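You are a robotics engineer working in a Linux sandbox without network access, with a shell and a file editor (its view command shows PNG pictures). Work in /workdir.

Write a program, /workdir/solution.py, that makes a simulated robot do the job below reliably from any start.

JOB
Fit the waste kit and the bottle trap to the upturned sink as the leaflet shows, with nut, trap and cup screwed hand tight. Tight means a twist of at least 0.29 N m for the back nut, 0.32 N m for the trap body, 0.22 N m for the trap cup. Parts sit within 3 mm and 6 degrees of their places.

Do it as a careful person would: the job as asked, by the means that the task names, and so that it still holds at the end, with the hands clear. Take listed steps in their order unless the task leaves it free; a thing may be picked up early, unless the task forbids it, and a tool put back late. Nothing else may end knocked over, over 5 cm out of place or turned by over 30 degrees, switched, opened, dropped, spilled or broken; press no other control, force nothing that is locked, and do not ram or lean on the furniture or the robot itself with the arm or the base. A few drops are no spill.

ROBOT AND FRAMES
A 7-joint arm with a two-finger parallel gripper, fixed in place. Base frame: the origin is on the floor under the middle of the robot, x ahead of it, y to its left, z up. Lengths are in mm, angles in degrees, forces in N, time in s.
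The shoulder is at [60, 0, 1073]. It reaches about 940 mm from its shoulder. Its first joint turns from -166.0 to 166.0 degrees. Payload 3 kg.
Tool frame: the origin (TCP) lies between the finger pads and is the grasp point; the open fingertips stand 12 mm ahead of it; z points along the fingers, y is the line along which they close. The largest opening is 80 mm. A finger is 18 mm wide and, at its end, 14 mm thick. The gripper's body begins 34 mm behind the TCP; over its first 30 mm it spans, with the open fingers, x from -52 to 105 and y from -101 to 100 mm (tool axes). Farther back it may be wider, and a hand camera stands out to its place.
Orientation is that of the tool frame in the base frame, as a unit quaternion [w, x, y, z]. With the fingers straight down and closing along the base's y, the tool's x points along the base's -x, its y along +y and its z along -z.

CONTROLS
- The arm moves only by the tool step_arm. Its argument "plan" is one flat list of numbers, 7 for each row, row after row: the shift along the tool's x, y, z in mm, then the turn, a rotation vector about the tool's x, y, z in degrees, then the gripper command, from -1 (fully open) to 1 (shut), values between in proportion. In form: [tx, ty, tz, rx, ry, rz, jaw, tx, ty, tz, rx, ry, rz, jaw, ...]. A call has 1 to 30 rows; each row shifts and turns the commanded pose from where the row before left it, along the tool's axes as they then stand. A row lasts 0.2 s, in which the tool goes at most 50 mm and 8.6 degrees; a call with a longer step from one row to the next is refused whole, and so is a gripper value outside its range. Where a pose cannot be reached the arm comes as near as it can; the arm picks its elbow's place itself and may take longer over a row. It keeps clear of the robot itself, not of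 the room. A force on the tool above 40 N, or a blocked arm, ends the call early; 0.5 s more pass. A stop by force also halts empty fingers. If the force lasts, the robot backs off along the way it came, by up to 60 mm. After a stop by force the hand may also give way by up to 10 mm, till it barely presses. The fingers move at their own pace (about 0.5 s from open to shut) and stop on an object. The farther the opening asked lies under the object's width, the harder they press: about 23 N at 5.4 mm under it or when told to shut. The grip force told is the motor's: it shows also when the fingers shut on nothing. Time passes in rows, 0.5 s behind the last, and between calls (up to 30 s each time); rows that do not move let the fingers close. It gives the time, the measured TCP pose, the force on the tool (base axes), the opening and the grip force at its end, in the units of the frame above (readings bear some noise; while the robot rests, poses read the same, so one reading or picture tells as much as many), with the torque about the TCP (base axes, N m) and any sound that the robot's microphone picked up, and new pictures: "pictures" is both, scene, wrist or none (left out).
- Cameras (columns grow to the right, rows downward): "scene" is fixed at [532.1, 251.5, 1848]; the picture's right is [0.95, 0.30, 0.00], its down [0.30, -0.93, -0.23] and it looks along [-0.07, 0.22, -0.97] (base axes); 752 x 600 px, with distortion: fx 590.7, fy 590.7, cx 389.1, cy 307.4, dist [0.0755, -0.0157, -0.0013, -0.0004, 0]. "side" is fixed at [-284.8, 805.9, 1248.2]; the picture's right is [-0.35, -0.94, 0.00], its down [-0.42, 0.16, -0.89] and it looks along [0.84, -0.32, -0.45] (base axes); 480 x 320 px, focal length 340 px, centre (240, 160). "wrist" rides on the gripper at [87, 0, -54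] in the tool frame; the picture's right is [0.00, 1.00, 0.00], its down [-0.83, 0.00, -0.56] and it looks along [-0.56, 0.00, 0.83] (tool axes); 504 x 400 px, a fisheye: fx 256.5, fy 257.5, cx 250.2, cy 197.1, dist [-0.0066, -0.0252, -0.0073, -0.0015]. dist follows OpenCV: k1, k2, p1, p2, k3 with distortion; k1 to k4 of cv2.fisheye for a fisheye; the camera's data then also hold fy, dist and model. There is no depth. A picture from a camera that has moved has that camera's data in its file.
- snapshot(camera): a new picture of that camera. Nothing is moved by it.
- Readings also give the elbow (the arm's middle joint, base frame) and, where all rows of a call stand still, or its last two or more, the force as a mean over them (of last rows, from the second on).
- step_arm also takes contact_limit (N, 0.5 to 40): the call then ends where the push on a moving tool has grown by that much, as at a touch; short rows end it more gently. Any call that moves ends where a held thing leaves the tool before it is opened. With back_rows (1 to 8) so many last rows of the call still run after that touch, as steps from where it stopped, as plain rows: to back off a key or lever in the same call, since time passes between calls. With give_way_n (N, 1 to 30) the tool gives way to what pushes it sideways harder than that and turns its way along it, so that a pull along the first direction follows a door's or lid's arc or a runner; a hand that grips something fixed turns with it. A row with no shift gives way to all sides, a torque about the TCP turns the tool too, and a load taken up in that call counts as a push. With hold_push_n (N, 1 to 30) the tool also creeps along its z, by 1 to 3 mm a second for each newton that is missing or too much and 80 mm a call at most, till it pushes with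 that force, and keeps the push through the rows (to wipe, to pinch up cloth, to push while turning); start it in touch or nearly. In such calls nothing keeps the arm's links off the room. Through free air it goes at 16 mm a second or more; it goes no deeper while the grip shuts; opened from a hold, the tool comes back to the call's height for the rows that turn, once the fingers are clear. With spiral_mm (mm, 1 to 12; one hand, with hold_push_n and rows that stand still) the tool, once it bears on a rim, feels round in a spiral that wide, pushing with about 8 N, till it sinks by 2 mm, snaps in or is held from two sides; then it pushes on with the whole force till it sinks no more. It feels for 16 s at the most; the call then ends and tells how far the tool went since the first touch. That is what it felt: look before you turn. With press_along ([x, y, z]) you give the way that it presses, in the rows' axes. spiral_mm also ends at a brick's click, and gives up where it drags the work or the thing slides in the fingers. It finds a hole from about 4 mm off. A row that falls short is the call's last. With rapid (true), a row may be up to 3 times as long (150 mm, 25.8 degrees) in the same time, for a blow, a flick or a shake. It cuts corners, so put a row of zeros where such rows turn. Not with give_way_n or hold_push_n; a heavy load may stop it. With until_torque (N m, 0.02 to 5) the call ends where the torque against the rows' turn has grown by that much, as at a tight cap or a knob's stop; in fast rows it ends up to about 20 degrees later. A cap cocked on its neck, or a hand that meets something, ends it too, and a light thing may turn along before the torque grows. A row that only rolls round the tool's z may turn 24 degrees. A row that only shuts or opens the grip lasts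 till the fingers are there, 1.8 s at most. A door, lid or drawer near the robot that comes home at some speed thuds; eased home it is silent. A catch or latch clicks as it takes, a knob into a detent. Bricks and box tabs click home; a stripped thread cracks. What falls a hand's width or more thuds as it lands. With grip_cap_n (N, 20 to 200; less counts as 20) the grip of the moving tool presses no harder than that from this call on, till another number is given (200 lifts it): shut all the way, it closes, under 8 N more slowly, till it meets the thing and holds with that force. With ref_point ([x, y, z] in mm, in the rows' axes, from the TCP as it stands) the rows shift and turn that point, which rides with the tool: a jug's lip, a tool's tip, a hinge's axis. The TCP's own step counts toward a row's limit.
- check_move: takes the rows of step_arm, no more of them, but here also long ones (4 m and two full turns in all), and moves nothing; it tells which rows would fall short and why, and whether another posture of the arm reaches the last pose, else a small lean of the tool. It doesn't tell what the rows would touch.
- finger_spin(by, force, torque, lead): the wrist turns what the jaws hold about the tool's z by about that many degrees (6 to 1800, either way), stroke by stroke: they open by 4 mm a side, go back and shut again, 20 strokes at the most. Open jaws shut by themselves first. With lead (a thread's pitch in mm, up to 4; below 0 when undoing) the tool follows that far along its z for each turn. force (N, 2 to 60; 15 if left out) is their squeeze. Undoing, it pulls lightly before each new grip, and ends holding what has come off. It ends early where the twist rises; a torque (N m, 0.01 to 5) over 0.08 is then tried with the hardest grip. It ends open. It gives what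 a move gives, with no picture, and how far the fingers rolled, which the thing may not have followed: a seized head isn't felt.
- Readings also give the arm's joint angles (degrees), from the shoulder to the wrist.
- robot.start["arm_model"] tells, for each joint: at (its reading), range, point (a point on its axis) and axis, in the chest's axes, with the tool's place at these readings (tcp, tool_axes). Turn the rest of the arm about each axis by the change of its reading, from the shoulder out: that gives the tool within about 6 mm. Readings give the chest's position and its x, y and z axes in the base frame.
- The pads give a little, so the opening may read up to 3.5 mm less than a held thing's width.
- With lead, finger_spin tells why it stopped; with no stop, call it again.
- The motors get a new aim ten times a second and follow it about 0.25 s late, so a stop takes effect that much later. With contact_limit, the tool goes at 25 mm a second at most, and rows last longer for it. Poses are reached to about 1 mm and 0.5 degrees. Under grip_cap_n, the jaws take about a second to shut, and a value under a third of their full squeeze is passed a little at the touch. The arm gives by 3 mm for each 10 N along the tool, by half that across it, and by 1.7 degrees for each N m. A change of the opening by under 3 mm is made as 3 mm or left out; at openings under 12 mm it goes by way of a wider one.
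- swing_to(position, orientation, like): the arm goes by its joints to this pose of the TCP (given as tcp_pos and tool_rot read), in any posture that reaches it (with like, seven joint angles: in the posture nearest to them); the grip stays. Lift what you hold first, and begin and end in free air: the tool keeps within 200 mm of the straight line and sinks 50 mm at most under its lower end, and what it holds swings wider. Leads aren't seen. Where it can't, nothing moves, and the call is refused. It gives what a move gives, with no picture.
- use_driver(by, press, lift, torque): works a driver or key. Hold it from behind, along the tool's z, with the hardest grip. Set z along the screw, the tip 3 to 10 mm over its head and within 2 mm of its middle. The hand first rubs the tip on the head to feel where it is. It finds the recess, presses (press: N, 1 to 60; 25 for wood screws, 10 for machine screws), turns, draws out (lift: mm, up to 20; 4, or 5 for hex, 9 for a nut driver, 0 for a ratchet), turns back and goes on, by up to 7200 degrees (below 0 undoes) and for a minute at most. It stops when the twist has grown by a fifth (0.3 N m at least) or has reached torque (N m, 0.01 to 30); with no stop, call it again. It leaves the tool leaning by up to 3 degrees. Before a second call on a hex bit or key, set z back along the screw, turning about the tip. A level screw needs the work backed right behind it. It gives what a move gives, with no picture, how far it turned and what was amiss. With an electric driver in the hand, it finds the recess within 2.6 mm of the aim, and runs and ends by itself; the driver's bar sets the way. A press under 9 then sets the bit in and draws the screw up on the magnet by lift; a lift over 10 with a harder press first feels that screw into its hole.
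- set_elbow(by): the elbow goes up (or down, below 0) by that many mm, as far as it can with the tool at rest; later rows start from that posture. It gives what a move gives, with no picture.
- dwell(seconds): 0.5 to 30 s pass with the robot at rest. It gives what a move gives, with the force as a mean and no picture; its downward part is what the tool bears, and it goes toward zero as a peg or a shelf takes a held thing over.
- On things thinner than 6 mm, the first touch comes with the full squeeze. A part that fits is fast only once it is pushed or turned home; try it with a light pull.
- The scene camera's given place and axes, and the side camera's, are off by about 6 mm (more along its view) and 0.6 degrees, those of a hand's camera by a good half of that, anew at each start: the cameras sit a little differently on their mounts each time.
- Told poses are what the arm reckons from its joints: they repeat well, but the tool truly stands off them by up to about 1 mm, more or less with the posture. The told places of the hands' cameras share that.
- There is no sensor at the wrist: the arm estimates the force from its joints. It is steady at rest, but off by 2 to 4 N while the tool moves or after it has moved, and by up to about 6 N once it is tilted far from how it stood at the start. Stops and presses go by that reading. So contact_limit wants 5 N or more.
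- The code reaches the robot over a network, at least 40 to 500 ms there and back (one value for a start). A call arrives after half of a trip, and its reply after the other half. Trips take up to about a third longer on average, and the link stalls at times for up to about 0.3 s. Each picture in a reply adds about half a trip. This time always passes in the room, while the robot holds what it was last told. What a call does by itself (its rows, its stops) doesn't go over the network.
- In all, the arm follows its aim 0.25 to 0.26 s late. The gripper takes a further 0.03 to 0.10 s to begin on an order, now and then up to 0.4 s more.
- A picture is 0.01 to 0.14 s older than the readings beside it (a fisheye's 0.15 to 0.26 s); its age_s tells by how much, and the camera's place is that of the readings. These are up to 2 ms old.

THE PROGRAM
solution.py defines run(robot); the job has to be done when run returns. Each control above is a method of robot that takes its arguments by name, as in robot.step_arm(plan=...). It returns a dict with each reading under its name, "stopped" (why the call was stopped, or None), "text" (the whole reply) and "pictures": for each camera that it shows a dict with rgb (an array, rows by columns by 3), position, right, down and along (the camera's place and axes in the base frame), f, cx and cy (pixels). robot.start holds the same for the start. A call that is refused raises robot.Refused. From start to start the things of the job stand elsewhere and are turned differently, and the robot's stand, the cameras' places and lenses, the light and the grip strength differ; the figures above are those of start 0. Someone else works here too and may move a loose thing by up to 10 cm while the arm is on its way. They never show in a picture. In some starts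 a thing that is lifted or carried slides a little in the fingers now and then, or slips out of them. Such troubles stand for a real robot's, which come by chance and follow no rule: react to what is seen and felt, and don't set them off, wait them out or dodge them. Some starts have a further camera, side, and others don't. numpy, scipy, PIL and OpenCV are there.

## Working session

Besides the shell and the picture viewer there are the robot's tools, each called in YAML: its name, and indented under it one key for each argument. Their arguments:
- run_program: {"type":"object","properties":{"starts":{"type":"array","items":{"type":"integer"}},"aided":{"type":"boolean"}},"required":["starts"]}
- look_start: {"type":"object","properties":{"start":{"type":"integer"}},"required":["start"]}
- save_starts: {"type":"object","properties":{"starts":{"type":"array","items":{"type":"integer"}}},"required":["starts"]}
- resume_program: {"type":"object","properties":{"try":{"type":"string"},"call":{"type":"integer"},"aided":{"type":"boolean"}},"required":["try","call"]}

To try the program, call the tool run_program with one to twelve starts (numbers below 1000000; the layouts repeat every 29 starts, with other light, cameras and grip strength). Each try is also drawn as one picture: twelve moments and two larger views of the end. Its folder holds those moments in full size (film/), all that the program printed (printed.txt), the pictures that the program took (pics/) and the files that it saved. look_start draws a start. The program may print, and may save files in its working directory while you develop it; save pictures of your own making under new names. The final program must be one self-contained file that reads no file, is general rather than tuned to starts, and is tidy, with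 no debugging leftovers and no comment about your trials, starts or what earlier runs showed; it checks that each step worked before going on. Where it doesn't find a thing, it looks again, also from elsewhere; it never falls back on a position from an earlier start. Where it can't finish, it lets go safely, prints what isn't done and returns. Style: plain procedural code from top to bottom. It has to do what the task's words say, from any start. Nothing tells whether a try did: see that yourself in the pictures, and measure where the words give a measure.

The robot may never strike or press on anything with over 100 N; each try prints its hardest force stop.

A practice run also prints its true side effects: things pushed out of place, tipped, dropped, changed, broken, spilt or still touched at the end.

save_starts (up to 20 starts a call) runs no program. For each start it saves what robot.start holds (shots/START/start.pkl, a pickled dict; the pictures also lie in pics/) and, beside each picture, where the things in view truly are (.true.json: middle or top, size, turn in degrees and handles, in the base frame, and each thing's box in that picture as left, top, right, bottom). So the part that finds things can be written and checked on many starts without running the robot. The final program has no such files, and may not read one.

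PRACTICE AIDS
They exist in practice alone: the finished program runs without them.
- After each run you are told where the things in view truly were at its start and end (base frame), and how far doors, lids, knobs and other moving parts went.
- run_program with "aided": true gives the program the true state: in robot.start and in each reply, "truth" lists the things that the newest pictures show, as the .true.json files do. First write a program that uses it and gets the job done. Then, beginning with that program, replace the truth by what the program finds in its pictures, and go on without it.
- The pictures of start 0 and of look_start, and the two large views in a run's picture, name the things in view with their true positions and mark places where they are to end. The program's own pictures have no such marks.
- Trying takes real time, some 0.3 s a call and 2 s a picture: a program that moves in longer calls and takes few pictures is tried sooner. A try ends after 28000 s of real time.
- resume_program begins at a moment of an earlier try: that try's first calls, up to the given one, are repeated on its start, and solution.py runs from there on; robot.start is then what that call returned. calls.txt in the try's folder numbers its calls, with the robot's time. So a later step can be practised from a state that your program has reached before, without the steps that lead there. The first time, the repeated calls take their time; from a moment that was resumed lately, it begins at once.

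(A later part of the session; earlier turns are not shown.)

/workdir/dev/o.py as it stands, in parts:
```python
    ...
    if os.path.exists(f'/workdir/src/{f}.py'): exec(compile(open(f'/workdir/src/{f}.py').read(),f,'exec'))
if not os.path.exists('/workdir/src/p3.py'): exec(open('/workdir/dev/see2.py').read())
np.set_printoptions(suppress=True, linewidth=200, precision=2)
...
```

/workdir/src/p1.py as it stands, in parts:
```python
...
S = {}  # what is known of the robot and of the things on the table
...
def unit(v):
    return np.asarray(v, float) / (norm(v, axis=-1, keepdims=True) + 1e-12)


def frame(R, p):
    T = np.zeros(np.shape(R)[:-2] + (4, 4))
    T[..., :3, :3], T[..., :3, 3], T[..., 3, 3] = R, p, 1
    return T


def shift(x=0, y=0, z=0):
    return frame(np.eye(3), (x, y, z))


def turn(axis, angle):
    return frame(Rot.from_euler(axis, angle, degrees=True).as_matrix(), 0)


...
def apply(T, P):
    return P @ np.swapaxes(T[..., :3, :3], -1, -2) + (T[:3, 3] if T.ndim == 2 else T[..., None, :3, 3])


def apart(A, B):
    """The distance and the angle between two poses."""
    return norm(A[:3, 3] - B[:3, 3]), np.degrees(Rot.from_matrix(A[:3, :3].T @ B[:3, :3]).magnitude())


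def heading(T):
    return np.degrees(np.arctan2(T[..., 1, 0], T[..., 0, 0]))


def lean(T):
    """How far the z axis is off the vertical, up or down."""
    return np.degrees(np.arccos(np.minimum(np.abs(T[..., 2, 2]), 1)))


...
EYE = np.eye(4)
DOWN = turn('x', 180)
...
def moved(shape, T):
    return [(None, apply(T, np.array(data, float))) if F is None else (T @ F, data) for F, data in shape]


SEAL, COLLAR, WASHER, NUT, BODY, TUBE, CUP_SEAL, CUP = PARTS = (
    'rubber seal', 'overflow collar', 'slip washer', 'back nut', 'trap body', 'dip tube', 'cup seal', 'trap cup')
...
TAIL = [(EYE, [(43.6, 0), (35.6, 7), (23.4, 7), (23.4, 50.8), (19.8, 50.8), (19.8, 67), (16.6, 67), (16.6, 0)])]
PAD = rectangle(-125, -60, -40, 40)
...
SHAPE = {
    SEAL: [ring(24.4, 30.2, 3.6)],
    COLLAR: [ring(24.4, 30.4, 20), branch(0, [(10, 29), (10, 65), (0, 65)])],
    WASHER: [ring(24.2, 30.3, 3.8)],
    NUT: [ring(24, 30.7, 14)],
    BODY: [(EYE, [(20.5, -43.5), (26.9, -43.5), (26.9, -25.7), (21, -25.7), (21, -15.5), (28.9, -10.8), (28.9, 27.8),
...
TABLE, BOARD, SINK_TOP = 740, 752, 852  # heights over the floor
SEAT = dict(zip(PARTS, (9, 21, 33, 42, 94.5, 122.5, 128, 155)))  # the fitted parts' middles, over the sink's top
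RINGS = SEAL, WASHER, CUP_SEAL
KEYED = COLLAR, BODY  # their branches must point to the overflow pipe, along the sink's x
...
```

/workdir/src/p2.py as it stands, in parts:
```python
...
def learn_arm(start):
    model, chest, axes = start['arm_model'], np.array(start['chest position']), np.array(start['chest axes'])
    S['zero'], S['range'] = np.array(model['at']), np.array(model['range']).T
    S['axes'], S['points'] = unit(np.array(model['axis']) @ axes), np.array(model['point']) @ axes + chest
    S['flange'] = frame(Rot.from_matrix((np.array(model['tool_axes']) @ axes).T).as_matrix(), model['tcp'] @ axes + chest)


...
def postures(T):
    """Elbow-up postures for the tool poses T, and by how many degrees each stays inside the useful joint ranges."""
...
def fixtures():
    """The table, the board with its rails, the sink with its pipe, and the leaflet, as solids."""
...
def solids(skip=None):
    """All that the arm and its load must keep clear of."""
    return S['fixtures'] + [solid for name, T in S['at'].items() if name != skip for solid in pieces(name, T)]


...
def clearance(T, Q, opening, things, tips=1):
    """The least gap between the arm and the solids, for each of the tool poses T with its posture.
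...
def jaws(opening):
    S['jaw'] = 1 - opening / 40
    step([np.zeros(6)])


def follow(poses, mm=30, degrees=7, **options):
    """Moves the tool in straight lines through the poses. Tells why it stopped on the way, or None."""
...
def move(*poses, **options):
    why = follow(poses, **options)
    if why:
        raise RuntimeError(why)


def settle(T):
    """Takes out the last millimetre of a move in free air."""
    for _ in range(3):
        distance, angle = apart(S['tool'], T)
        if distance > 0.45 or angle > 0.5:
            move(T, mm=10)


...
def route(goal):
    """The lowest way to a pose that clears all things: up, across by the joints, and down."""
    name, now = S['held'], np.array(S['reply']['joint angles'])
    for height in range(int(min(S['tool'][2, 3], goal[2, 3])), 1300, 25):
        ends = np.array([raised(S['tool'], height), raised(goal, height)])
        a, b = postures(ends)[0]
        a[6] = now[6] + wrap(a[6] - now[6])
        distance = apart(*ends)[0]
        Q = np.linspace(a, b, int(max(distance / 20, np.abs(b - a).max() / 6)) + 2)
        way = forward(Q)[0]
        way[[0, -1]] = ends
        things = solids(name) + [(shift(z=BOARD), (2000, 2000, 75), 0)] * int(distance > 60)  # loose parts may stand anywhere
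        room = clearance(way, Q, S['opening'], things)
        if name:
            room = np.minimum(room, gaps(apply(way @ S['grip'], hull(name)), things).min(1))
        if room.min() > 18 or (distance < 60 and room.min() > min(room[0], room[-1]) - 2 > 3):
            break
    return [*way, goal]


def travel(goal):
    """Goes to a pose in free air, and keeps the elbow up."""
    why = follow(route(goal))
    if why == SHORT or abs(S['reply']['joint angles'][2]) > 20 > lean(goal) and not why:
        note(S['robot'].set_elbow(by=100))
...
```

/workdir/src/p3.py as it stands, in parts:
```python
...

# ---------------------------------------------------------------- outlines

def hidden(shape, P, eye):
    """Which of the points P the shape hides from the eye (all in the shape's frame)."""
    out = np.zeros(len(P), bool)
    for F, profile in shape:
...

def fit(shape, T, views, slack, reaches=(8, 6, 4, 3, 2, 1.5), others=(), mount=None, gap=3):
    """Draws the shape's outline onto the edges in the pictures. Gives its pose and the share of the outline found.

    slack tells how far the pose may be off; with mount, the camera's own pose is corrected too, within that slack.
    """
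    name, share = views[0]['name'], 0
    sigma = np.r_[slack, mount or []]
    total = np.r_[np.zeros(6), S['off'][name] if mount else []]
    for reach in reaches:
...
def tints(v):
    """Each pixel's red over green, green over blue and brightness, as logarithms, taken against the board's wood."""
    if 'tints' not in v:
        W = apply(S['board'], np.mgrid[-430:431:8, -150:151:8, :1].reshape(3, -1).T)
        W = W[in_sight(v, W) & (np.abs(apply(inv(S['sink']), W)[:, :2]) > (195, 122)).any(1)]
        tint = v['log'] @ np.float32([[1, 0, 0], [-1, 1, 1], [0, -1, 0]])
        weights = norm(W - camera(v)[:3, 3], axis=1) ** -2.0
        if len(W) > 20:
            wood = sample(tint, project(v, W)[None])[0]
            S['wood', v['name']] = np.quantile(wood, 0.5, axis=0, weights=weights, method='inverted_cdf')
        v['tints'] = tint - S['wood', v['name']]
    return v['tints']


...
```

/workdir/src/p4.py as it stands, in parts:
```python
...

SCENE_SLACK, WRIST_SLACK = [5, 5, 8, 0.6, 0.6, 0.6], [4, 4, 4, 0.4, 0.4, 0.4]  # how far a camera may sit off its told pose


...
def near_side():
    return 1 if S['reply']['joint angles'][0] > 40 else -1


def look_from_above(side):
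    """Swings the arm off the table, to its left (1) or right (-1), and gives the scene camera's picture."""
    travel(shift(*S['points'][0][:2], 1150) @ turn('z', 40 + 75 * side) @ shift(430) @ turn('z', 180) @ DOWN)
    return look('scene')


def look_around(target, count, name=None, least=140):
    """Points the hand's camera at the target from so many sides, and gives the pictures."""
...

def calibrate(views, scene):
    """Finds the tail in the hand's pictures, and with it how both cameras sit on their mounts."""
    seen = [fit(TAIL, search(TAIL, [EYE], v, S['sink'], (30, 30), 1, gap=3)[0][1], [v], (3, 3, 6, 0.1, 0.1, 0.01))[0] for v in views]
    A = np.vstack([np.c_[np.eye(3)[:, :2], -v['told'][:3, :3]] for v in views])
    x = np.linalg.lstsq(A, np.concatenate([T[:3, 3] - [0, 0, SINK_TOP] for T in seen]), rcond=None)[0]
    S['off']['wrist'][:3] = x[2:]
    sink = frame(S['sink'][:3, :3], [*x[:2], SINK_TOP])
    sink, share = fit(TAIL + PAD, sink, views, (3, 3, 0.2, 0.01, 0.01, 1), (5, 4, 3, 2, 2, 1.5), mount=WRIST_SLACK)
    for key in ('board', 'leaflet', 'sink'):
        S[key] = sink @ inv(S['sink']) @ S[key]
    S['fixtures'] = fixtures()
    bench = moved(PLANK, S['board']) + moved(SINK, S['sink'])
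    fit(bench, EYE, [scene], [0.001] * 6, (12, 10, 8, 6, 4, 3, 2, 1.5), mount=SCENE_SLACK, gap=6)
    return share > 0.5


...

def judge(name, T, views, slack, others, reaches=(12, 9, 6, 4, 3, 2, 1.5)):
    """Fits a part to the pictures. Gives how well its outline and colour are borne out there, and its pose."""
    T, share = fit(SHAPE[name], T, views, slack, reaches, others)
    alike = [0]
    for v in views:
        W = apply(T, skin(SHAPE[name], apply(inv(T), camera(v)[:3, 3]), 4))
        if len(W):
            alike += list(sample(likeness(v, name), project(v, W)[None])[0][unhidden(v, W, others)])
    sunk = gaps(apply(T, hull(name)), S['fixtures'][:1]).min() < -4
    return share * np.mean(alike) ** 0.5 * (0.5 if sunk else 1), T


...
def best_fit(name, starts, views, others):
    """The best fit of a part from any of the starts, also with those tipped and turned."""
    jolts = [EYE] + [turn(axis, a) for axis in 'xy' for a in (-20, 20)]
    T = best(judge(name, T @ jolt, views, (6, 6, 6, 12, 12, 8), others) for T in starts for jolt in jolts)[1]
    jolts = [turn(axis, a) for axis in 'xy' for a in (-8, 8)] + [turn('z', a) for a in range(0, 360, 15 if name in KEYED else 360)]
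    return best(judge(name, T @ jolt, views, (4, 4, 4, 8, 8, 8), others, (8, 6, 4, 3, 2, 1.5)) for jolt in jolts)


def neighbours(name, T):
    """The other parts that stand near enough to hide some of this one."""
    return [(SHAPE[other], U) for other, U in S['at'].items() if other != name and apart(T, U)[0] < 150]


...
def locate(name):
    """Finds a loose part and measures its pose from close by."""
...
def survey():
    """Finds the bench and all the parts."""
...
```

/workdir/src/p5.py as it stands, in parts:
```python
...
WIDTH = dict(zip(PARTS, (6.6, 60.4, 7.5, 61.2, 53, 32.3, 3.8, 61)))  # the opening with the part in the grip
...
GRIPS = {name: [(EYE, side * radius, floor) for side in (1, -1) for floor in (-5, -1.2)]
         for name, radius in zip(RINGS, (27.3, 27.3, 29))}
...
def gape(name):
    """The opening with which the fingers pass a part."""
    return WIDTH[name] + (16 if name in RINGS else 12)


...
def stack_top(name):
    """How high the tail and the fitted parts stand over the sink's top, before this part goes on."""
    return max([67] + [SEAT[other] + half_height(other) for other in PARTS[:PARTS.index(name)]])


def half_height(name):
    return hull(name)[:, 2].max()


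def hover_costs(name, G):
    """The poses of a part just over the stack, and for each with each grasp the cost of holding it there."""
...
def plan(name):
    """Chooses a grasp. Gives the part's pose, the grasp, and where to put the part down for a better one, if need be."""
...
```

```bash
cd /workdir && for r in 014_start9 017_start9; do echo "### $r"; cat runs/$r/printed.txt | cut -c1-330 | head -60; done; ls runs/017_start9
```

```text
### 014_start9
pre t 271.3 p [674.0, 207.8, 838.3] F [-0.5, -1.2, 1.4] T [0.08, -0.09, 0.02] w 70.0 j [  5.  39.  17.  98. -19.  53. -84.] stop None
grip t 278.3 p [669.2, 202.8, 787.0] F [0.7, 0.8, 1.0] T [-0.02, 0.02, 0.09] w 52.9 j [  5.  44.  15.  98. -21.  48. -83.] stop None
  in hand trap body [-42.3   -0.05   3.91] z [ 1.   -0.   -0.01] yaw -90.2 0.73 moved [1.02 0.63]
   TRUE trap body [664.0, 247.0, 805.0] 25.0 86 [766.0, 843.0]
over t 291.9 p [167.6, 713.3, 869.6] F [0.7, -2.7, -2.1] T [-0.48, 0.63, -0.59] w 52.9 j [34. 60. 42. 96. 82. 52. 30.] stop None
  in hand trap body [-43.31  -0.24   3.95] z [ 1.   -0.01 -0.01] yaw -90.3 0.71 moved [1.02 0.33]
   TRUE trap body [154.0, 704.0, 827.0] -135.0 0 [783.0, 870.0]
elbow t 294.1 p [167.1, 713.8, 869.8] F [1.1, -1.8, -4.1] T [-0.29, 0.71, -0.44] w 52.9 j [ 60.  50.  10.  96. 104.  72.  31.] stop None
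['out of reach, approached as far as the arm can: row 1']
stopped in row 7: the force on the tool changed by as much as was asked; the commanded pose now lies on the row's line, as far along as the tool got
down t 297.4 p [166.2, 712.4, 838.5] F [-0.5, -3.7, -0.2] T [-0.42, 0.42, -0.72] w 52.9 j [ 61.  54.   8.  94. 104.  73.  30.] stop stopped in row 7: the force on the tool changed by as much as was asked; the commanded pose now lies on the row's line, as far along as the tool got
   TRUE trap body [153.0, 702.0, 796.0] -134.0 0 [752.0, 840.0]
   TRUE trap body [153.0, 702.0, 795.0] -134.0 0 [752.0, 839.0]
look t 305.5 p [162.5, 714.7, 896.0] F [0.2, 0.4, -0.6] T [-0.17, 0.04, 0.06] w 75.0 j [ 97.  43. -19.  83.  16.  56.  69.] stop None
look t 309.6 p [163.0, 714.8, 895.6] F [-0.1, 2.2, 0.1] T [-0.19, 0.0, 0.02] w 75.0 j [86. 42. -5. 83.  4. 56. -6.] stop None
[164.49 713.32 795.77] z [ 0.   -0.01  1.  ] yaw -134.4 0.752157829839704
grip t 319.4 p [164.8, 712.4, 841.4] F [0.1, 1.4, 0.4] T [-0.26, 0.04, -0.02] w 53.4 j [ 91.  47. -12.  84.  11.  50.  30.] stop None
  in hand trap body [-1.15 -0.15 45.82] z [ 0.   -0.02 -1.  ] yaw 0.7 0.76 moved [1.25 1.1 ]
   TRUE trap body [154.0, 702.0, 821.0] -135.0 1 [777.0, 865.0]
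  in hand trap body [-0.6  -0.02 45.93] z [ 0.   -0.02 -1.  ] yaw 0.7 0.73 moved [0.57 0.11]
above t 326.8 p [491.7, 579.6, 1037.8] F [-1.0, 2.8, 0.8] T [-0.4, -0.09, -0.06] w 53.4 j [ 67.  36. -19.  74.  10.  73.   3.] stop None
[493.23 580.32 852.  ] z [-0. -0.  1.] yaw -45.0 0.8333333333333334
stopped in row 9: the force on the tool changed by as much as was asked; the commanded pose now lies on the row's line, as far along as the tool got
down t 334.0 p [492.0, 580.4, 998.8] F [-1.5, 0.0, 2.3] T [0.04, -0.22, -0.03] w 53.4 j [ 67.  37. -18.  78.  10.  67.   2.] stop stopped in row 9: the force on the tool changed by as much as was asked; the commanded pose now lies on the row's line, as far along as the tool got
   TRUE trap body [481.0, 569.0, 953.0] -135.0 0 [910.0, 997.0]
spin t 350.7 p [492.8, 580.9, 997.5] F [0.1, 0.8, -1.2] T [-0.15, -0.04, 0.14] w 68.2 j [58. 36. -6. 77.  3. 67.  6.] stop None
['fingers rolled: 180.0', 'strokes: 3']
   TRUE trap body [502.0, 593.0, 952.0] 50.0 0 [909.0, 996.0]
spin t 368.0 p [492.9, 581.2, 996.9] F [-0.3, 2.9, -1.6] T [-0.37, -0.13, 0.03] w 68.1 j [52. 36.  2. 78. -3. 67. 10.] stop None
['fingers rolled: 180.0', 'strokes: 3']
   TRUE trap body [482.0, 568.0, 951.0] -129.0 0 [908.0, 995.0]
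spin t 385.2 p [491.9, 580.5, 995.9] F [0.2, -0.6, 1.7] T [0.11, -0.08, 0.04] w 67.6 j [50. 36.  6. 77. -6. 67. 11.] stop None
['fingers rolled: 180.0', 'strokes: 3']
   TRUE trap body [501.0, 594.0, 950.0] 58.0 0 [907.0, 994.0]
spin t 402.7 p [491.9, 580.5, 994.4] F [0.1, 0.9, -0.4] T [-0.09, 0.03, 0.05] w 66.6 j [48. 36.  8. 77. -8. 68. 12.] stop None
['fingers rolled: 180.0', 'strokes: 3']
   TRUE trap body [484.0, 567.0, 949.0] -123.0 0 [905.0, 992.0]
spin t 419.4 p [491.7, 581.7, 993.6] F [0.0, 1.8, 2.2] T [-0.09, 0.01, -0.14] w 66.8 j [47. 36. 10. 77. -9. 67. 13.] stop None
['fingers rolled: 180.0', 'strokes: 3']
   TRUE trap body [488.0, 596.0, 948.0] 104.0 0 [905.0, 992.0]
spin t 436.3 p [492.2, 581.1, 992.8] F [-0.9, 1.8, -1.7] T [-0.11, -0.02, 0.09] w 67.6 j [ 46.  37.  11.  77. -11.  68.  14.] stop None
['fingers rolled: 180.0', 'strokes: 3']
   TRUE trap body [495.0, 566.0, 947.0] -78.0 0 [903.0, 990.0]
spin t 450.9 p [492.3, 581.1, 993.0] F [-2.7, 2.7, 2.3] T [-0.45, -0.35, -0.02] w 66.8 j [ 46.  37.  11.  78. -10.  67.  18.] stop the twist at the wrist rose to the torque asked for
['fingers rolled: 55.0', 'strokes: 2', 'stopped: the twist at the wrist rose to the torque asked for']
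   TRUE trap body [482.0, 568.0, 947.0] -129.0 0 [903.0, 990.0]
### 017_start9
None
push t 541.6 p [493.3, 582.0, 997.8] F [0.3, 2.1, 0.2] T [-0.28, -0.07, 0.07] w 12.2 j [ 69.  38. -22.  77.  14.  68.   1.] stop None
["joints allow a turn about the tool's z of: [130.0, -220.0]"]
   TRUE dip tube [701.0, 347.0, 789.0] 4.0 0 [752.0, 827.0]
[492.51 582.06 852.01] z [ 0. -0.  1.] yaw -45.0 0.6056714820759764
[614.39 333.36 762.07] z [ 0. -0.  1.] yaw 0.0 0.8666666666666667
grip t 570.1 p [594.2, 313.5, 772.9] F [-2.3, 1.9, 3.6] T [-0.23, -0.22, -0.09] w 3.6 j [  42.   40.  -11.  110.   14.   32. -114.] stop None
  in hand cup seal [  0.86 -28.71  11.11] z [-0.01 -0.01 -1.  ] yaw -44.9 0.7 moved [0.74 0.47]
   TRUE cup seal [614.0, 333.0, 786.0] -42.0 0 [783.0, 788.0]
  in hand cup seal [  0.68 -28.72  10.75] z [-0.01 -0.   -1.  ] yaw -44.9 0.76 moved [0.4  0.24]
above t 578.4 p [471.8, 602.7, 1052.1] F [0.5, 1.2, 1.0] T [-0.12, 0.19, -0.08] w 3.6 j [ 71.  37. -23.  71.  13.  75.   4.] stop None
  in hand cup seal [  0.83 -29.02  10.77] z [-0.01 -0.01 -1.  ] yaw -44.9 0.83 moved [0.33 0.4 ]
low t 580.9 p [472.8, 603.1, 1026.7] F [-1.4, 0.7, 0.4] T [-0.12, -0.13, 0.08] w 3.6 j [ 71.  38. -22.  73.  14.  72.   4.] stop None
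   TRUE cup seal [493.0, 582.0, 1015.0] -132.0 0 [1013.0, 1018.0]
   TRUE cup seal [492.0, 582.0, 980.0] -134.0 0 [978.0, 982.0]
[746.85 186.06 773.12] z [ 0.23 -0.22  0.95] yaw -45.1 0.6978193146417445
grip t 611.7 p [748.3, 184.9, 780.3] F [0.7, -0.8, 0.6] T [-0.09, 0.11, -0.14] w 61.0 j [ 29.  62. -26.  69.  41.  70.  38.] stop None
  in hand trap cup [-0.96 -0.43  8.19] z [-0.   -0.01 -1.  ] yaw 179.6 0.74 moved [0.98 0.55]
   TRUE trap cup [746.0, 186.0, 798.0] -126.0 18 [763.0, 833.0]
  in hand trap cup [-0.39 -0.46  8.58] z [-0.   -0.02 -1.  ] yaw 179.6 0.71 moved [0.69 0.02]
above t 621.5 p [521.3, 611.4, 1071.5] F [0.6, 0.1, 0.4] T [0.05, 0.06, 0.05] w 61.0 j [ 62.  49. -19.  47.  14.  86.   4.] stop None
[492.74 582.25 852.02] z [ 0. -0.  1.] yaw -45.0 0.6488294314381271
down t 631.1 p [492.1, 581.8, 1022.5] F [-0.5, 0.9, 2.7] T [-0.07, -0.03, 0.15] w 61.0 j [ 68.  36. -20.  75.  12.  70.   3.] stop stopped in row 6: the force on the tool changed by as much as was asked; the commanded pose now lies on the row's line, as far along as the tool got
   TRUE trap cup [492.0, 582.0, 1015.0] -35.0 0 [990.0, 1040.0]
down t 635.2 p [492.8, 582.3, 1024.3] F [-1.3, 1.6, 1.9] T [-0.14, -0.08, 0.09] w 61.0 j [ 67.  36. -19.  75.  11.  71.   3.] stop stopped in row 4: the force on the tool changed by as much as was asked; the commanded pose now lies on the row's line, as far along as the tool got
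   TRUE trap cup [492.0, 582.0, 1015.0] -33.0 0 [990.0, 1040.0]
down t 640.6 p [492.7, 582.9, 1024.6] F [-0.7, -0.3, 0.9] T [-0.18, -0.17, 0.03] w 61.0 j [ 67.  36. -19.  75.  11.  71.   4.] stop stopped in row 5: the force on the tool changed by as much as was asked; the commanded pose now lies on the row's line, as far along as the tool got
   TRUE trap cup [492.0, 582.0, 1015.0] -33.0 0 [990.0, 1040.0]
down t 645.7 p [491.5, 583.3, 1026.3] F [1.8, 1.3, 2.3] T [-0.38, -0.14, -0.08] w 60.9 j [ 67.  36. -19.  75.  11.  71.   4.] stop stopped in row 4: the force on the tool changed by as much as was asked; the commanded pose now lies on the row's line, as far along as the tool got
   TRUE trap cup [491.0, 583.0, 1015.0] -34.0 1 [989.0, 1041.0]
down t 651.1 p [490.5, 582.5, 1027.1] F [0.0, 1.8, -0.8] T [-0.19, 0.05, 0.06] w 60.8 j [ 67.  36. -19.  75.  10.  71.   4.] stop stopped in row 4: the force on the tool changed by as much as was asked; the commanded pose now lies on the row's line, as far along as the tool got
   TRUE trap cup [491.0, 582.0, 1016.0] -34.0 3 [988.0, 1043.0]
down t 656.2 p [491.6, 580.7, 1027.4] F [0.1, 1.8, 0.9] T [-0.26, -0.01, -0.07] w 60.8 j [ 67.  36. -19.  75.  10.  71.   4.] stop stopped in row 4: the force on the tool changed by as much as was asked; the commanded pose now lies on the row's line, as far along as the tool got
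   TRUE trap cup [491.0, 580.0, 1016.0] -34.0 3 [989.0, 1043.0]
down t 661.4 p [493.1, 581.9, 1026.6] F [-1.1, 1.2, 1.2] T [-0.2, 0.12, -0.1] w 60.8 j [ 66.  36. -18.  75.  11.  71.   3.] stop stopped in row 4: the force on the tool changed by as much as was asked; the commanded pose now lies on the row's line, as far along as the tool got
   TRUE trap cup [493.0, 581.0, 1015.0] -34.0 1 [990.0, 1041.0]
spin t 725.4 p [492.9, 581.7, 1020.4] F [-2.2, 1.2, -0.4] T [-0.2, -0.28, -0.13] w 77.0 j [48. 35.  8. 76. -7. 69. 13.] stop None
['fingers rolled: 900.0', 'strokes: 7']
   TRUE trap cup [493.0, 581.0, 1009.0] 145.0 0 [984.0, 1034.0]
spin t 751.5 p [493.2, 581.2, 1020.2] F [1.5, 2.0, 0.2] T [-0.19, 0.11, 0.08] w 76.6 j [ 40.  36.  19.  76. -14.  70. -36.] stop the twist at the wrist rose to the torque asked for
['fingers rolled: 170.0', 'strokes: 4', 'stopped: the twist at the wrist rose to the torque asked for']
   TRUE trap cup [492.0, 581.0, 1007.0] -44.0 0 [982.0, 1032.0]
spin t 763.4 p [492.4, 581.7, 1020.2] F [-1.3, 1.1, -0.2] T [-0.13, -0.25, 0.01] w 76.6 j [ 41.  36.  18.  76. -12.  70. -30.] stop the twist at the wrist rose to the torque asked for
['fingers rolled: 1.0', 'strokes: 2', 'stopped: the twist at the wrist rose to the torque asked for']
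   TRUE trap cup [492.0, 581.0, 1007.0] -47.0 0 [982.0, 1032.0]
spin t 775.3 p [492.1, 581.7, 1020.6] F [-0.4, 2.1, 0.8] T [-0.28, -0.1, -0.04] w 77.7 j [ 42.  36.  16.  76. -10.  70. -16.] stop the twist at the wrist rose to the torque asked for
['fingers rolled: 1.0', 'strokes: 2', 'stopped: the twist at the wrist rose to the torque asked for']
   TRUE trap cup [492.0, 581.0, 1007.0] -48.0 0 [982.0, 1032.0]
spin t 787.1 p [491.7, 581.7, 1020.8] F [-1.2, 2.2, -0.9] T [-0.23, -0.16, -0.03] w 76.0 j [ 42.  36.  16.  76. -10.  70. -14.] stop the twist at the wrist rose to the torque asked for
['fingers rolled: 1.0', 'strokes: 2', 'stopped: the twist at the wrist rose to the torque asked for']
   TRUE trap cup [492.0, 582.0, 1007.0] -48.0 0 [982.0, 1032.0]
spin t 800.6 p [491.8, 581.7, 1020.8] F [0.3, 1.8, 1.0] T [-0.3, -0.04, -0.01] w 76.6 j [44. 36. 13. 75. -8. 70.  5.] stop the twist at the wrist rose to the torque asked for
['fingers rolled: 19.0', 'strokes: 2', 'stopped: the twist at the wrist rose to the torque asked for']
   TRUE trap cup [492.0, 582.0, 1007.0] -48.0 0 [982.0, 1032.0]
calls.txt
film
film.png
pics
printed.txt
solution.py
v001_tube.pkl
v002_tube.pkl
v003_tube.pkl
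v004_seal.pkl
v005_held.pkl
v006_held.pkl
v007_above.pkl
v008_held.pkl
v009_dropped.pkl
v010_dropped.pkl
v011_cup.pkl
v012_cup.pkl
v013_held.pkl
v014_held.pkl
v015_stack.pkl
v016_on.pkl
v017_done.pkl
```

```bash
cd /workdir && df -h . | tail -1 && du -sh runs && ls runs/020_start58/pics | head -8 && cat runs/020_start58/pics/$(ls runs/020_start58/pics | grep json | sed -n 3p) | head -c 700; echo; head -20 runs/020_start58/calls.txt | cut -c1-200; cat runs/020_start58/printed.txt | tail -5 | cut -c1-300; sed -n 18,60p dev/e14.py
```

```text
/dev/vda        252G  2.4G   79G   3% /
897M	runs
000_scene.json
000_scene.png
000_side.json
000_side.png
000_wrist.json
000_wrist.png
003_scene.json
003_scene.png
{"position": [204.0, 404.2, 1196.4], "right": [-0.0001, 1.0, -0.0001], "down": [0.8268, 0.0001, 0.5624], "along": [0.5624, 0.0, -0.8268], "f": 256.5, "cx": 250.2, "cy": 197.1, "fy": 257.5, "dist": [-0.0066, -0.0252, -0.0073, -0.0015], "model": "fisheye", "age_s": 0.193}
1 6.0 s step_arm
2 6.8 s step_arm
3 14.9 s step_arm
4 16.5 s step_arm
5 17.6 s set_elbow
6 18.4 s step_arm
7 22.7 s step_arm
8 23.5 s step_arm
9 27.7 s step_arm
10 28.5 s step_arm
11 32.2 s step_arm
12 33.0 s step_arm
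13 40.9 s step_arm
14 41.7 s step_arm
15 45.8 s step_arm
16 46.5 s step_arm
17 48.7 s step_arm
18 49.5 s step_arm
19 53.5 s step_arm
20 54.4 s step_arm
bench True [498.21 588.32 852.  ] -45.131144932507176 [477.6 567.  752. ] -44.96925756196397 [773.77 654.02 740.  ] -38.57754987644114 62.03673477105319
calib True [494.87 579.92 852.  ] -45.133246919705535 [474.26 558.6  751.99] {'wrist': array([-0.71, -0.3 , -1.65,  0.59,  0.21,  0.17]), 'scene': array([  4.31,   5.01, -12.7 ,  -0.01,  -0.27,   0.07])}
t 115.1
    T, q = fit(SHAPE[n], T, [wrist('seal')], [5, 5, .3, .1, .1, .1]); print(ps(T), q)
    G = T @ turn('z', -45) @ shift(y=-29, z=10.8) @ DOWN
    move(shift(z=20) @ G); move(G, mm=5, contact_limit=8); settle(G); jaws(14); jaws(0); show('grip')
    S['grip'] = inv(S['tool']) @ T; S['held'] = n
    move(shift(z=25) @ S['tool'], mm=8); in_hand(n); tp(n)
    P = S['sink'] @ shift(z=160 + 30) @ turn('z', -45)
    travel(P @ inv(S['grip'])); in_hand(n); show('above')
    W = S['sink'] @ shift(z=160 + 4) @ turn('z', -45) @ inv(S['grip'])
    move(W, mm=10); settle(W); wrist('above'); in_hand(n); show('low'); tp(n)
    jaws(16); S['held'] = None; robot.dwell(seconds=1); wrist('dropped'); tp(n)
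    move(shift(z=30) @ S['tool']); wrist('dropped')
    n = CUP; T = S['at'][n]; jaws(80); V = []
    for a in (160, 240):
        travel(shift(746, 187, 850) @ turn('z', a) @ DOWN); V.append(wrist('cup'))
    T = shift(746, 187, 773) @ turn('z', -45) @ turn('y', 18)
    T, q = fit(SHAPE[n], T, V, [5, 5, 5, 10, 10, .1], (12, 10, 8, 6, 4, 3, 2, 1.5)); print(ps(T), q)
    G = T @ turn('z', 180) @ shift(z=8) @ DOWN
    travel(G @ shift(z=-45)); move(G, mm=8, contact_limit=8); settle(G); jaws(66); jaws(0); show('grip')
    S['grip'] = inv(S['tool']) @ T; S['held'] = n
    move(shift(z=25) @ S['tool'], mm=8); in_hand(n); tp(n)
    P = S['sink'] @ shift(z=160 + 25 + 25) @ turn('z', 90)
    travel(P @ inv(S['grip']) @ shift(x=-45)); in_hand(n); show('above')
    S['sink'], q = fit(stack, S['sink'], [wrist('stack')], [3, 3, .1, .01, .01, .01], others=[(SHAPE[n], S['tool'] @ S['grip'])]); print(ps(S['sink']), q)
    W = S['sink'] @ shift(z=138 + 25 + 4) @ turn('z', 90) @ inv(S['grip'])
    move(shift(z=35) @ W, mm=10); move(W, mm=8, contact_limit=6)
    for k, d in enumerate([(0, 0)] + [(1.3 * np.cos(a), 1.3 * np.sin(a)) for a in np.arange(6) * np.pi / 3]):
        A = shift(*d) @ W; move(A, mm=10); settle(A)
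        follow([shift(z=-20) @ A], mm=2, contact_limit=6); show('down'); tp(n)
        if S['tool'][2, 3] < W[2, 3] - 6.5: break
    wrist('on')
    for by, tq in ((900, 0.3), (900, 0.3), (60, 0.4), (60, 0.5), (60, 0.6), (60, 0.7)):
        r = note(robot.finger_spin(by=by, force=30, torque=tq, lead=2.3)); show('spin'); print(extra(r)); tp(n)
    S['jaw'] = -1; S['held'] = None
    move(shift(z=50) @ S['tool']); wrist('done')
```

```bash
cd /workdir && cat > src/p6.py <<'EOF'


# ---------------------------------------------------------------- handling a part

def load():
    """The pose of the held part."""
    return S['tool'] @ S['grip']


def check_grip():
    """Makes sure that the part is still in the fingers, and measures how it sits there. Gives the picture."""
    name, v = S['held'], look()
    jolts = EYE, turn('y', -12), turn('y', 12), shift(z=6)
    quality, T = best(judge(name, S['tool'] @ jolt @ S['grip'], [v], (3, 3, 3, 4, 4, 4), (), NEAR) for jolt in jolts)
    if abs(S['opening'] - WIDTH[name]) > 2.5 or quality < 0.4:
        raise RuntimeError(f'the {name} is not in the fingers')
    S['grip'] = inv(S['tool']) @ T
    return v


def creep(goal, force=7):
    """Moves the tool slowly towards a pose until it touches something. Gives how far it still has to go."""
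    why = follow([goal], mm=4, contact_limit=force)
    if why and 'as much as was asked' not in why:
        raise RuntimeError(why)
    return apart(S['tool'], goal)[0] if why else 0


def take(name, T, g):
    """Grasps the part that lies at T with the grasp g, and lifts it a little."""
    jaws(gape(name))
    travel(T @ g @ shift(z=-45))
    quality, seen = judge(name, T, [look()], (2, 2, 0.5, 0.5, 0.5, 1), neighbours(name, T), NEAR)
    if quality < 0.4 or apart(T, seen)[0] > 5:
        raise RuntimeError(f'the {name} is no longer where it was')
    goal = seen @ g
    move(goal @ shift(z=-35), mm=10)
    left = creep(goal)
    if left > 5:
        raise RuntimeError(f'something is in the way to the {name}')
    if left:
        move(S['tool'] @ shift(z=-0.7))
    else:
        settle(goal)
    jaws(0)
    S['held'], S['taken'] = name, S['tool']
    S['grip'] = shift(y=inv(g)[1, 3] - (inv(S['tool']) @ seen)[1, 3]) @ inv(S['tool']) @ seen
    move(shift(z=25) @ S['tool'], mm=8)
    check_grip()


def let_go():
    name, S['held'] = S['held'], None
    S['at'][name] = load()
    jaws(WIDTH[name] + 11)


def put_down(goal):
    """Lowers the held part till it stands, with the tool about at the goal, and draws the hand back."""
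    move(shift(z=12) @ goal, mm=10)
    creep(shift(z=-6) @ goal, 6)
    let_go()
    move(S['tool'] @ shift(z=-50), mm=15)


def fetch(name):
    """Takes the part with a grasp that serves to fit it; if there is none, it first puts the part down another way."""
    for _ in range(5):
        T, g, spot = plan(name)
        take(name, T, g)
        if spot is None:
            return
        travel(shift(z=30) @ spot @ inv(S['grip']))
        check_grip()
        put_down(spot @ inv(S['grip']))
        locate(name)
    raise RuntimeError(f'the {name} cannot be brought into a good grasp')


def recover():
    """After a mishap: lays a held part back where it came from, and draws the open hand back."""
    if S['held'] and S['opening'] > 1.5:
        follow([shift(z=15 if S['tool'][2, 3] < SINK_TOP else 70) @ S['tool']], mm=10)
        travel(shift(z=30) @ S['taken'])
        put_down(S['taken'])
    else:
        if S['held']:
            let_go()
        follow([S['tool'] @ shift(z=-45)], mm=10)


# ---------------------------------------------------------------- fitting a part

ENTRY = {COLLAR: 31, NUT: 51, BODY: 101, TUBE: 136.5, CUP: 163}  # where a part's middle is when it is to be let go, pushed or turned
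THREAD = {NUT: (2.3, 0.35, 0.45), BODY: (2.3, 0.38, 0.5), CUP: (2.7, 0.3, 0.38)}  # the pitch; the twists (N m) to seat and to tighten


def on_sink(T):
    return inv(S['sink']) @ T


def find_stack(shape, views, others):
    """Measures the sink's place anew, as it shifts a little under the work."""
    sink, share = fit(shape, S['sink'], views, (3, 3, 0.1, 0.01, 0.01, 0.7), others=others)
    if share < 0.4:
        raise RuntimeError('the sink is no longer where it was')
    S['sink'] = sink
    S['fixtures'] = fixtures()


def line_up(name):
    """Brings the held part over the stack, 4 mm clear of it, and gives the tool's pose there."""
    poses, cost = hover_costs(name, inv(S['grip'])[None])
    pose = on_sink(poses[cost.argmin()])
    for _ in range(3):
        hover = S['sink'] @ pose @ inv(S['grip'])
        travel(shift(*unit(hover[:3, 0] * [1, 1, 0]) * -45) @ hover)
        v = check_grip()
        find_stack(stack(), [v], [(SHAPE[name], load())])
        grip = S['grip']
        hover = S['sink'] @ pose @ inv(grip)
        move(hover, mm=15)
        check_grip()
        distance, angle = apart(grip, S['grip'])
        if distance < 1.5 and angle < 3:
            S['grip'] = grip
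            return hover
    raise RuntimeError(f'the {name} keeps sliding in the fingers')


def drop_on(name, hover):
    """Lets a ring fall over the stack from as low as the inner finger allows."""
    tips = apply(hover, np.array([(x, 0, 12) for x in (-9, 9)]))[:, 2].min()
    goal = shift(z=SINK_TOP + stack_top(name) + 2 - tips) @ hover
    move(goal, mm=8)
    settle(goal)
    let_go()


def lower_on(name, hover):
    """Lowers the part over the stack, and feels round for the way in where it meets a rim."""
    drop = ENTRY[name] - on_sink(hover @ S['grip'])[2, 3]
    start = -16
    for k in range(13):
        centre = turn('z', 120 * k + 60 * ((k - 1) // 3))[:3, 0] * 1.2 * ((k + 5) // 6)
        move(shift(*centre[:2], start) @ hover, mm=8)
        settle(shift(*centre[:2], start) @ hover)
        creep(shift(*centre[:2], drop - (0 if name == COLLAR else 6)) @ hover, 6)
        if on_sink(load())[2, 3] < ENTRY[name] + 4:
            return
        start = S['tool'][2, 3] - hover[2, 3] + 4
    raise RuntimeError(f'the {name} does not go on')


def on_axis(height, way):
    """The tool's pose on the stack's axis, straight down, with its x at that heading."""
    return shift(*S['sink'][:2, 3], SINK_TOP + height) @ turn('z', way) @ DOWN


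def spin(name, by, torque):
    """Turns the part on. Tells whether it stopped at that twist."""
    why = note(S['robot'].finger_spin(by=by, force=20, torque=torque, lead=THREAD[name][0]))['stopped']
    S['jaw'] = 1 - min(S['opening'], 80) / 40
    if why and 'torque asked' not in why:
        raise RuntimeError(why)
    return bool(why)


def screw(name):
    """Screws home the part between the fingers, and tightens it."""
    if not any(spin(name, 720, THREAD[name][1]) for _ in range(4)):
        raise RuntimeError(f'the {name} does not take on its thread')
    spin(name, 60, THREAD[name][2])
    S['tight'].add(name)


def set_on(name):
    """Puts the held part on the stack and brings it home."""
    hover = line_up(name)
    if name in RINGS:
        drop_on(name, hover)
    else:
        lower_on(name, hover)
    if name == TUBE:
        creep(shift(z=SEAT[TUBE] - ENTRY[TUBE] - 12) @ S['tool'], 28)
    if name in (COLLAR, TUBE):
        let_go()
    if name in THREAD:
        goal = on_axis(on_sink(load())[2, 3] + GRIPS[name][0][2] + 12, heading(S['tool']))
        distance, angle = apart(S['tool'], goal)
        if distance > 2 or angle > 2.5:
            let_go()
            move(goal, mm=5)
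            settle(goal)
        S['at'][name], S['held'] = load(), None
        screw(name)
    move(shift(z=max(15, SINK_TOP + stack_top(name) + 30 - S['tool'][2, 3])) @ S['tool'], mm=15)


def inspect(name):
    """Looks at the stack from three sides. Gives the part's pose on it, in the sink's frame, or None if it is not there."""
    seat = S['sink'] @ shift(z=SEAT[name])
    views = look_around(seat[:3, 3] + [0, 0, half_height(name)], 3)
    find_stack(stack() + PAD, views, [(SHAPE[name], seat)])
    others = [(stack(), S['sink'])]
    heights = np.arange(SEAT[name], stack_top(name) + half_height(name) + 3, 5)
    quality, T = best(judge(name, S['sink'] @ shift(z=z), views, (2, 2, 3, 3, 3, 3), others, NEAR) for z in heights)
    if quality < 0.5 or not seated(name, on_sink(T)):
        quality, T = best([(quality, T), best_fit(name, [S['sink'] @ shift(z=z) for z in heights[::2]], views, others)])
    return on_sink(T) if quality > 0.42 else None


def seated(name, T):
    return norm(T[:3, 3] - [0, 0, SEAT[name]]) < 2.4 and lean(T) < 4 and (name not in KEYED or abs(heading(T)) < 4.5)


def mend(name, T):
    raise RuntimeError('no mend')


def install(name):
    """Fits one part. After a mishap it looks where the parts are now, and goes on from there."""
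    T = None
    for attempt in range(4):
        try:
            if T is None:
                for other in PARTS[PARTS.index(name):] if attempt else ():
                    locate(other)
                fetch(name)
                set_on(name)
            else:
                mend(name, T)
        except (RuntimeError, S['robot'].Refused) as why:
            print(f'{name}: {why}')
            recover()
        T = inspect(name)
        if T is not None and seated(name, T) and (name in S['tight'] or name not in THREAD):
            S['fitted'][name] = shift(z=SEAT[name]) @ turn('z', heading(T))
            S['at'][name] = S['sink'] @ S['fitted'][name]
            return
    raise RuntimeError(f'the {name} could not be fitted')


def run(robot):
    S.update(robot=robot, jaw=-1, held=None, at={}, fitted={}, tight=set(), fixtures=[], off={'wrist': np.zeros(6), 'scene': np.zeros(6)})
    learn_arm(robot.start)
    note(robot.start)
    try:
        survey()
        for name in PARTS:
            install(name)
        park(near_side())
    except (RuntimeError, robot.Refused) as why:
        print(f'Stopped: {why}. Not fitted:', ', '.join(name for name in PARTS if name not in S['fitted']) or 'nothing')
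EOF
python - <<'EOF'
import re
p='/workdir/src/p4.py'; s=open(p).read()
s=s.replace('''def look_from_above(side):
    """Swings the arm off the table, to its left (1) or right (-1), and gives the scene camera's picture."""
    travel(shift(*S['points'][0][:2], 1150) @ turn('z', 40 + 75 * side) @ shift(430) @ turn('z', 180) @ DOWN)
    return look('scene')
''','''def park(side):
    """Swings the arm off the table, to its left (1) or right (-1)."""
    travel(shift(*S['points'][0][:2], 1150) @ turn('z', 40 + 75 * side) @ shift(430) @ turn('z', 180) @ DOWN)


def look_from_above(side):
    park(side)
    return look('scene')
''')
s=s.replace('''# how far a camera may sit off its told pose
''','''# how far a camera may sit off its told pose
''')
s=s.replace("def judge(name, T, views, slack, others, reaches=(12, 9, 6, 4, 3, 2, 1.5)):","def judge(name, T, views, slack, others, reaches=FAR):")
s=s.replace('''    return best(judge(name, T @ jolt, views, (4, 4, 4, 8, 8, 8), others, (8, 6, 4, 3, 2, 1.5)) for jolt in jolts)''','''    return best(judge(name, T @ jolt, views, (4, 4, 4, 8, 8, 8), others, NEAR) for jolt in jolts)''')
s=s.replace("(12, 10, 8, 6, 4, 3, 2, 1.5), mount=SCENE_SLACK, gap=6)","FAR, mount=SCENE_SLACK, gap=6)")
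s=s.replace('''def calibrate(views, scene):''','''def stack():
    """The tail with the parts fitted so far, as one shape in the sink's frame."""
    return TAIL + [piece for name, T in S['fitted'].items() for piece in moved(SHAPE[name], T)]


def calibrate(views, scene):''')
open(p,'w').write(s)
p='/workdir/src/p3.py'; s=open(p).read()
s=s.replace("def fit(shape, T, views, slack, reaches=(8, 6, 4, 3, 2, 1.5),","def fit(shape, T, views, slack, reaches=NEAR,")
s=s.replace('''# ---------------------------------------------------------------- outlines
''','''# ---------------------------------------------------------------- outlines

NEAR, FAR = (8, 6, 4, 3, 2, 1.5), (12, 9, 6, 4, 3, 2, 1.5)  # how far (pixels) a fit looks for edges, round by round

''')
s=s.replace("        if len(W) > 20:\n","        if len(W) > 20 and not S['held']:\n")
open(p,'w').write(s)
p='/workdir/src/p2.py'; s=open(p).read()
s=s.replace('''    return [*way, goal]


def travel(goal):
    """Goes to a pose in free air, and keeps the elbow up."""
    why = follow(route(goal))
''','''    last = np.linspace(way[-1], goal, int(apart(way[-1], goal)[0] / 15) + 2)
    return [*way, *last[1:]]


def travel(goal):
    """Goes to a pose in free air, and keeps the elbow up."""
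    why = follow(route(goal))
''')
open(p,'w').write(s)
EOF
cat > dev/hooks.py <<'EOF'


# ================= dev hooks =================
import pickle as _pk, time as _tm, traceback as _tb, copy as _cp
np.set_printoptions(suppress=True, linewidth=220, precision=1)
_L = {'n': 0, 'truth': {}, 'depth': 0, 'calls': 0}
def _log(*a):
    with open('log.txt', 'a') as f: print(f"{S['reply']['t'] if 'reply' in S else 0:6.0f} c{_L['calls']:<4d}" + ' ' * _L['depth'], *a, file=f)
def _ps(T):
    return 'None' if T is None else f"{T[:3, 3].round(1)} h{heading(T):.1f} l{np.degrees(np.arccos(np.clip(T[2, 2], -1, 1))):.1f}"
def _tr(n):
    t = _L['truth'].get(n)
    return f"TRUE {t['centre']} y{t['yaw']} t{t['tilt']}" if t else ''
def _er(n, T):
    t = _L['truth'].get(n)
    if not t or T is None: return ''
    c = apply(T, np.array([{COLLAR: 17.4, BODY: 15.3}.get(n, 0), 0, 0]))
    return f"err {(c - t['centre']).round(1)} y{t['yaw']} t{t['tilt']}"
_note = note
def note(r):
    _L['calls'] += 1
    for t in r.get('truth') or []: _L['truth'][t['name']] = t
    out = _note(r)
    if r.get('stopped'): _log('  STOP', r['stopped'][:70], S['tool'][:3, 3], 'F', r['wrist_force'])
    snd = [l for l in r.get('text', '').split('\n') if 'sound' in l or 'heard' in l]
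    if snd: _log('  SOUND', snd)
    return out
_look = look
def look(name='wrist'):
    v = _look(name); _L['n'] += 1
    d = {k: x for k, x in v.items() if k not in ('img', 'log', 'rgb')}
    d['png'] = cv2.imencode('.png', v['rgb'])[1]
    d['truth'] = S['reply'].get('truth')
    d['S'] = {k: x for k, x in S.items() if k not in ('robot', 'reply', 'scene')}
    d['joints'] = S['reply']['joint angles']
    _pk.dump(d, open(f"v{_L['n']:03d}.pkl", 'wb'))
    return v
def _wrap(fn, after):
    f = globals()[fn]
    def w(*a, **k):
        _L['depth'] += 1
        try: r = f(*a, **k)
        except Exception as e:
            _L['depth'] -= 1; _log(f'!! {fn} {a[0] if a and isinstance(a[0], str) else ""}: {type(e).__name__} {e}'[:200], 'q', _L.get('q'), 'w', S['opening'], f"v{_L['n']}"); raise
        _L['depth'] -= 1
        if after:
            m = after(r, *a, **k)
            if m is not None: _log(fn, m, f"v{_L['n']}")
        return r
    globals()[fn] = w
_best = best
def best(fits):
    r = _best(fits); _L['q'] = round(float(r[0]), 2); return r
_judge = judge
def judge(*a, **k):
    r = _judge(*a, **k); _L['q'] = round(float(r[0]), 2); return r
_fit = fit
def fit(*a, **k):
    r = _fit(*a, **k); _L['share'] = round(float(r[1]), 2); return r
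def _desc(r, name):
    T, g, P = r; W = T @ g; Q, m = postures(W[None])
    s = f"{name} tilt{np.degrees(np.arccos(np.clip(-g[2, 2], -1, 1))):.0f} lean{lean(W):.0f} m{m[0]:.0f} room{clearance(W[None], Q, gape(name), solids(name))[0]:.1f} z{g[2, 3]:.0f}"
    if P is not None: s += f" -> {(inv(S['board']) @ P)[:2, 3].round()} {'up' if P[2, 2] > .9 else 'LYING' if abs(P[2, 2]) < .9 else 'DOWN'} lean{lean(P @ g):.0f}"
    return s
_wrap('calibrate', lambda r, *a: f"{r} {_ps(S['sink'])} {S['off']['wrist']}")
_wrap('locate', lambda r, n: f"{n} q{_L['q']} {_ps(S['at'][n])} {_er(n, S['at'][n])}")
_wrap('plan', _desc)
_wrap('check_grip', lambda r: f"q{_L['q']} w{S['opening']} {_ps(S['grip'])} {_er(S['held'], load())}")
_wrap('take', None)
_wrap('put_down', lambda r, g: f"{_ps(S['tool'])}")
_wrap('find_stack', lambda r, *a: f"s{_L['share']} {_ps(S['sink'])} {_tr('upturned sink')}")
_wrap('creep', lambda r, g, *a: f"left {r:.1f} " + (f"part {_ps(on_sink(load()))}" if S['held'] else ''))
_wrap('spin', lambda r, *a: f"{a} {r} {[l for l in S['reply']['text'].split(chr(10)) if 'roll' in l]} {on_sink(S['tool'])[:3, 3]} w{S['opening']} j{np.round(S['reply']['joint angles'])}")
_wrap('inspect', lambda r, n: f"{n} q{_L['q']} {_ps(r)} {_tr(n)}")
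_wrap('recover', lambda r: '')
_wrap('mend', lambda r, n, T: n)
_wrap('travel', None)
_wrap('install', lambda r, n: f'=== {n} DONE cpu {_tm.process_time():.0f}')
_run = run
def run(robot):
    try: _run(robot)
    except Exception:
        _log(_tb.format_exc()); print(_tb.format_exc()[-600:])
    _log('END', list(S['fitted']))
EOF
cat > mk.sh <<'EOF'
#!/bin/sh
cd /workdir
cat src/p1.py src/p2.py src/p3.py src/p4.py src/p5.py src/p6.py > solution.py
[ "$1" = final ] || cat dev/hooks.py >> solution.py
[ -n "$2" ] && cat $2 >> solution.py
python -m pyflakes solution.py 2>/dev/null | grep -v redefinition; python -c "compile(open('solution.py').read(),'s','exec')"; wc -l solution.py
EOF
chmod +x mk.sh; ./mk.sh
```

```text
1230 solution.py
```

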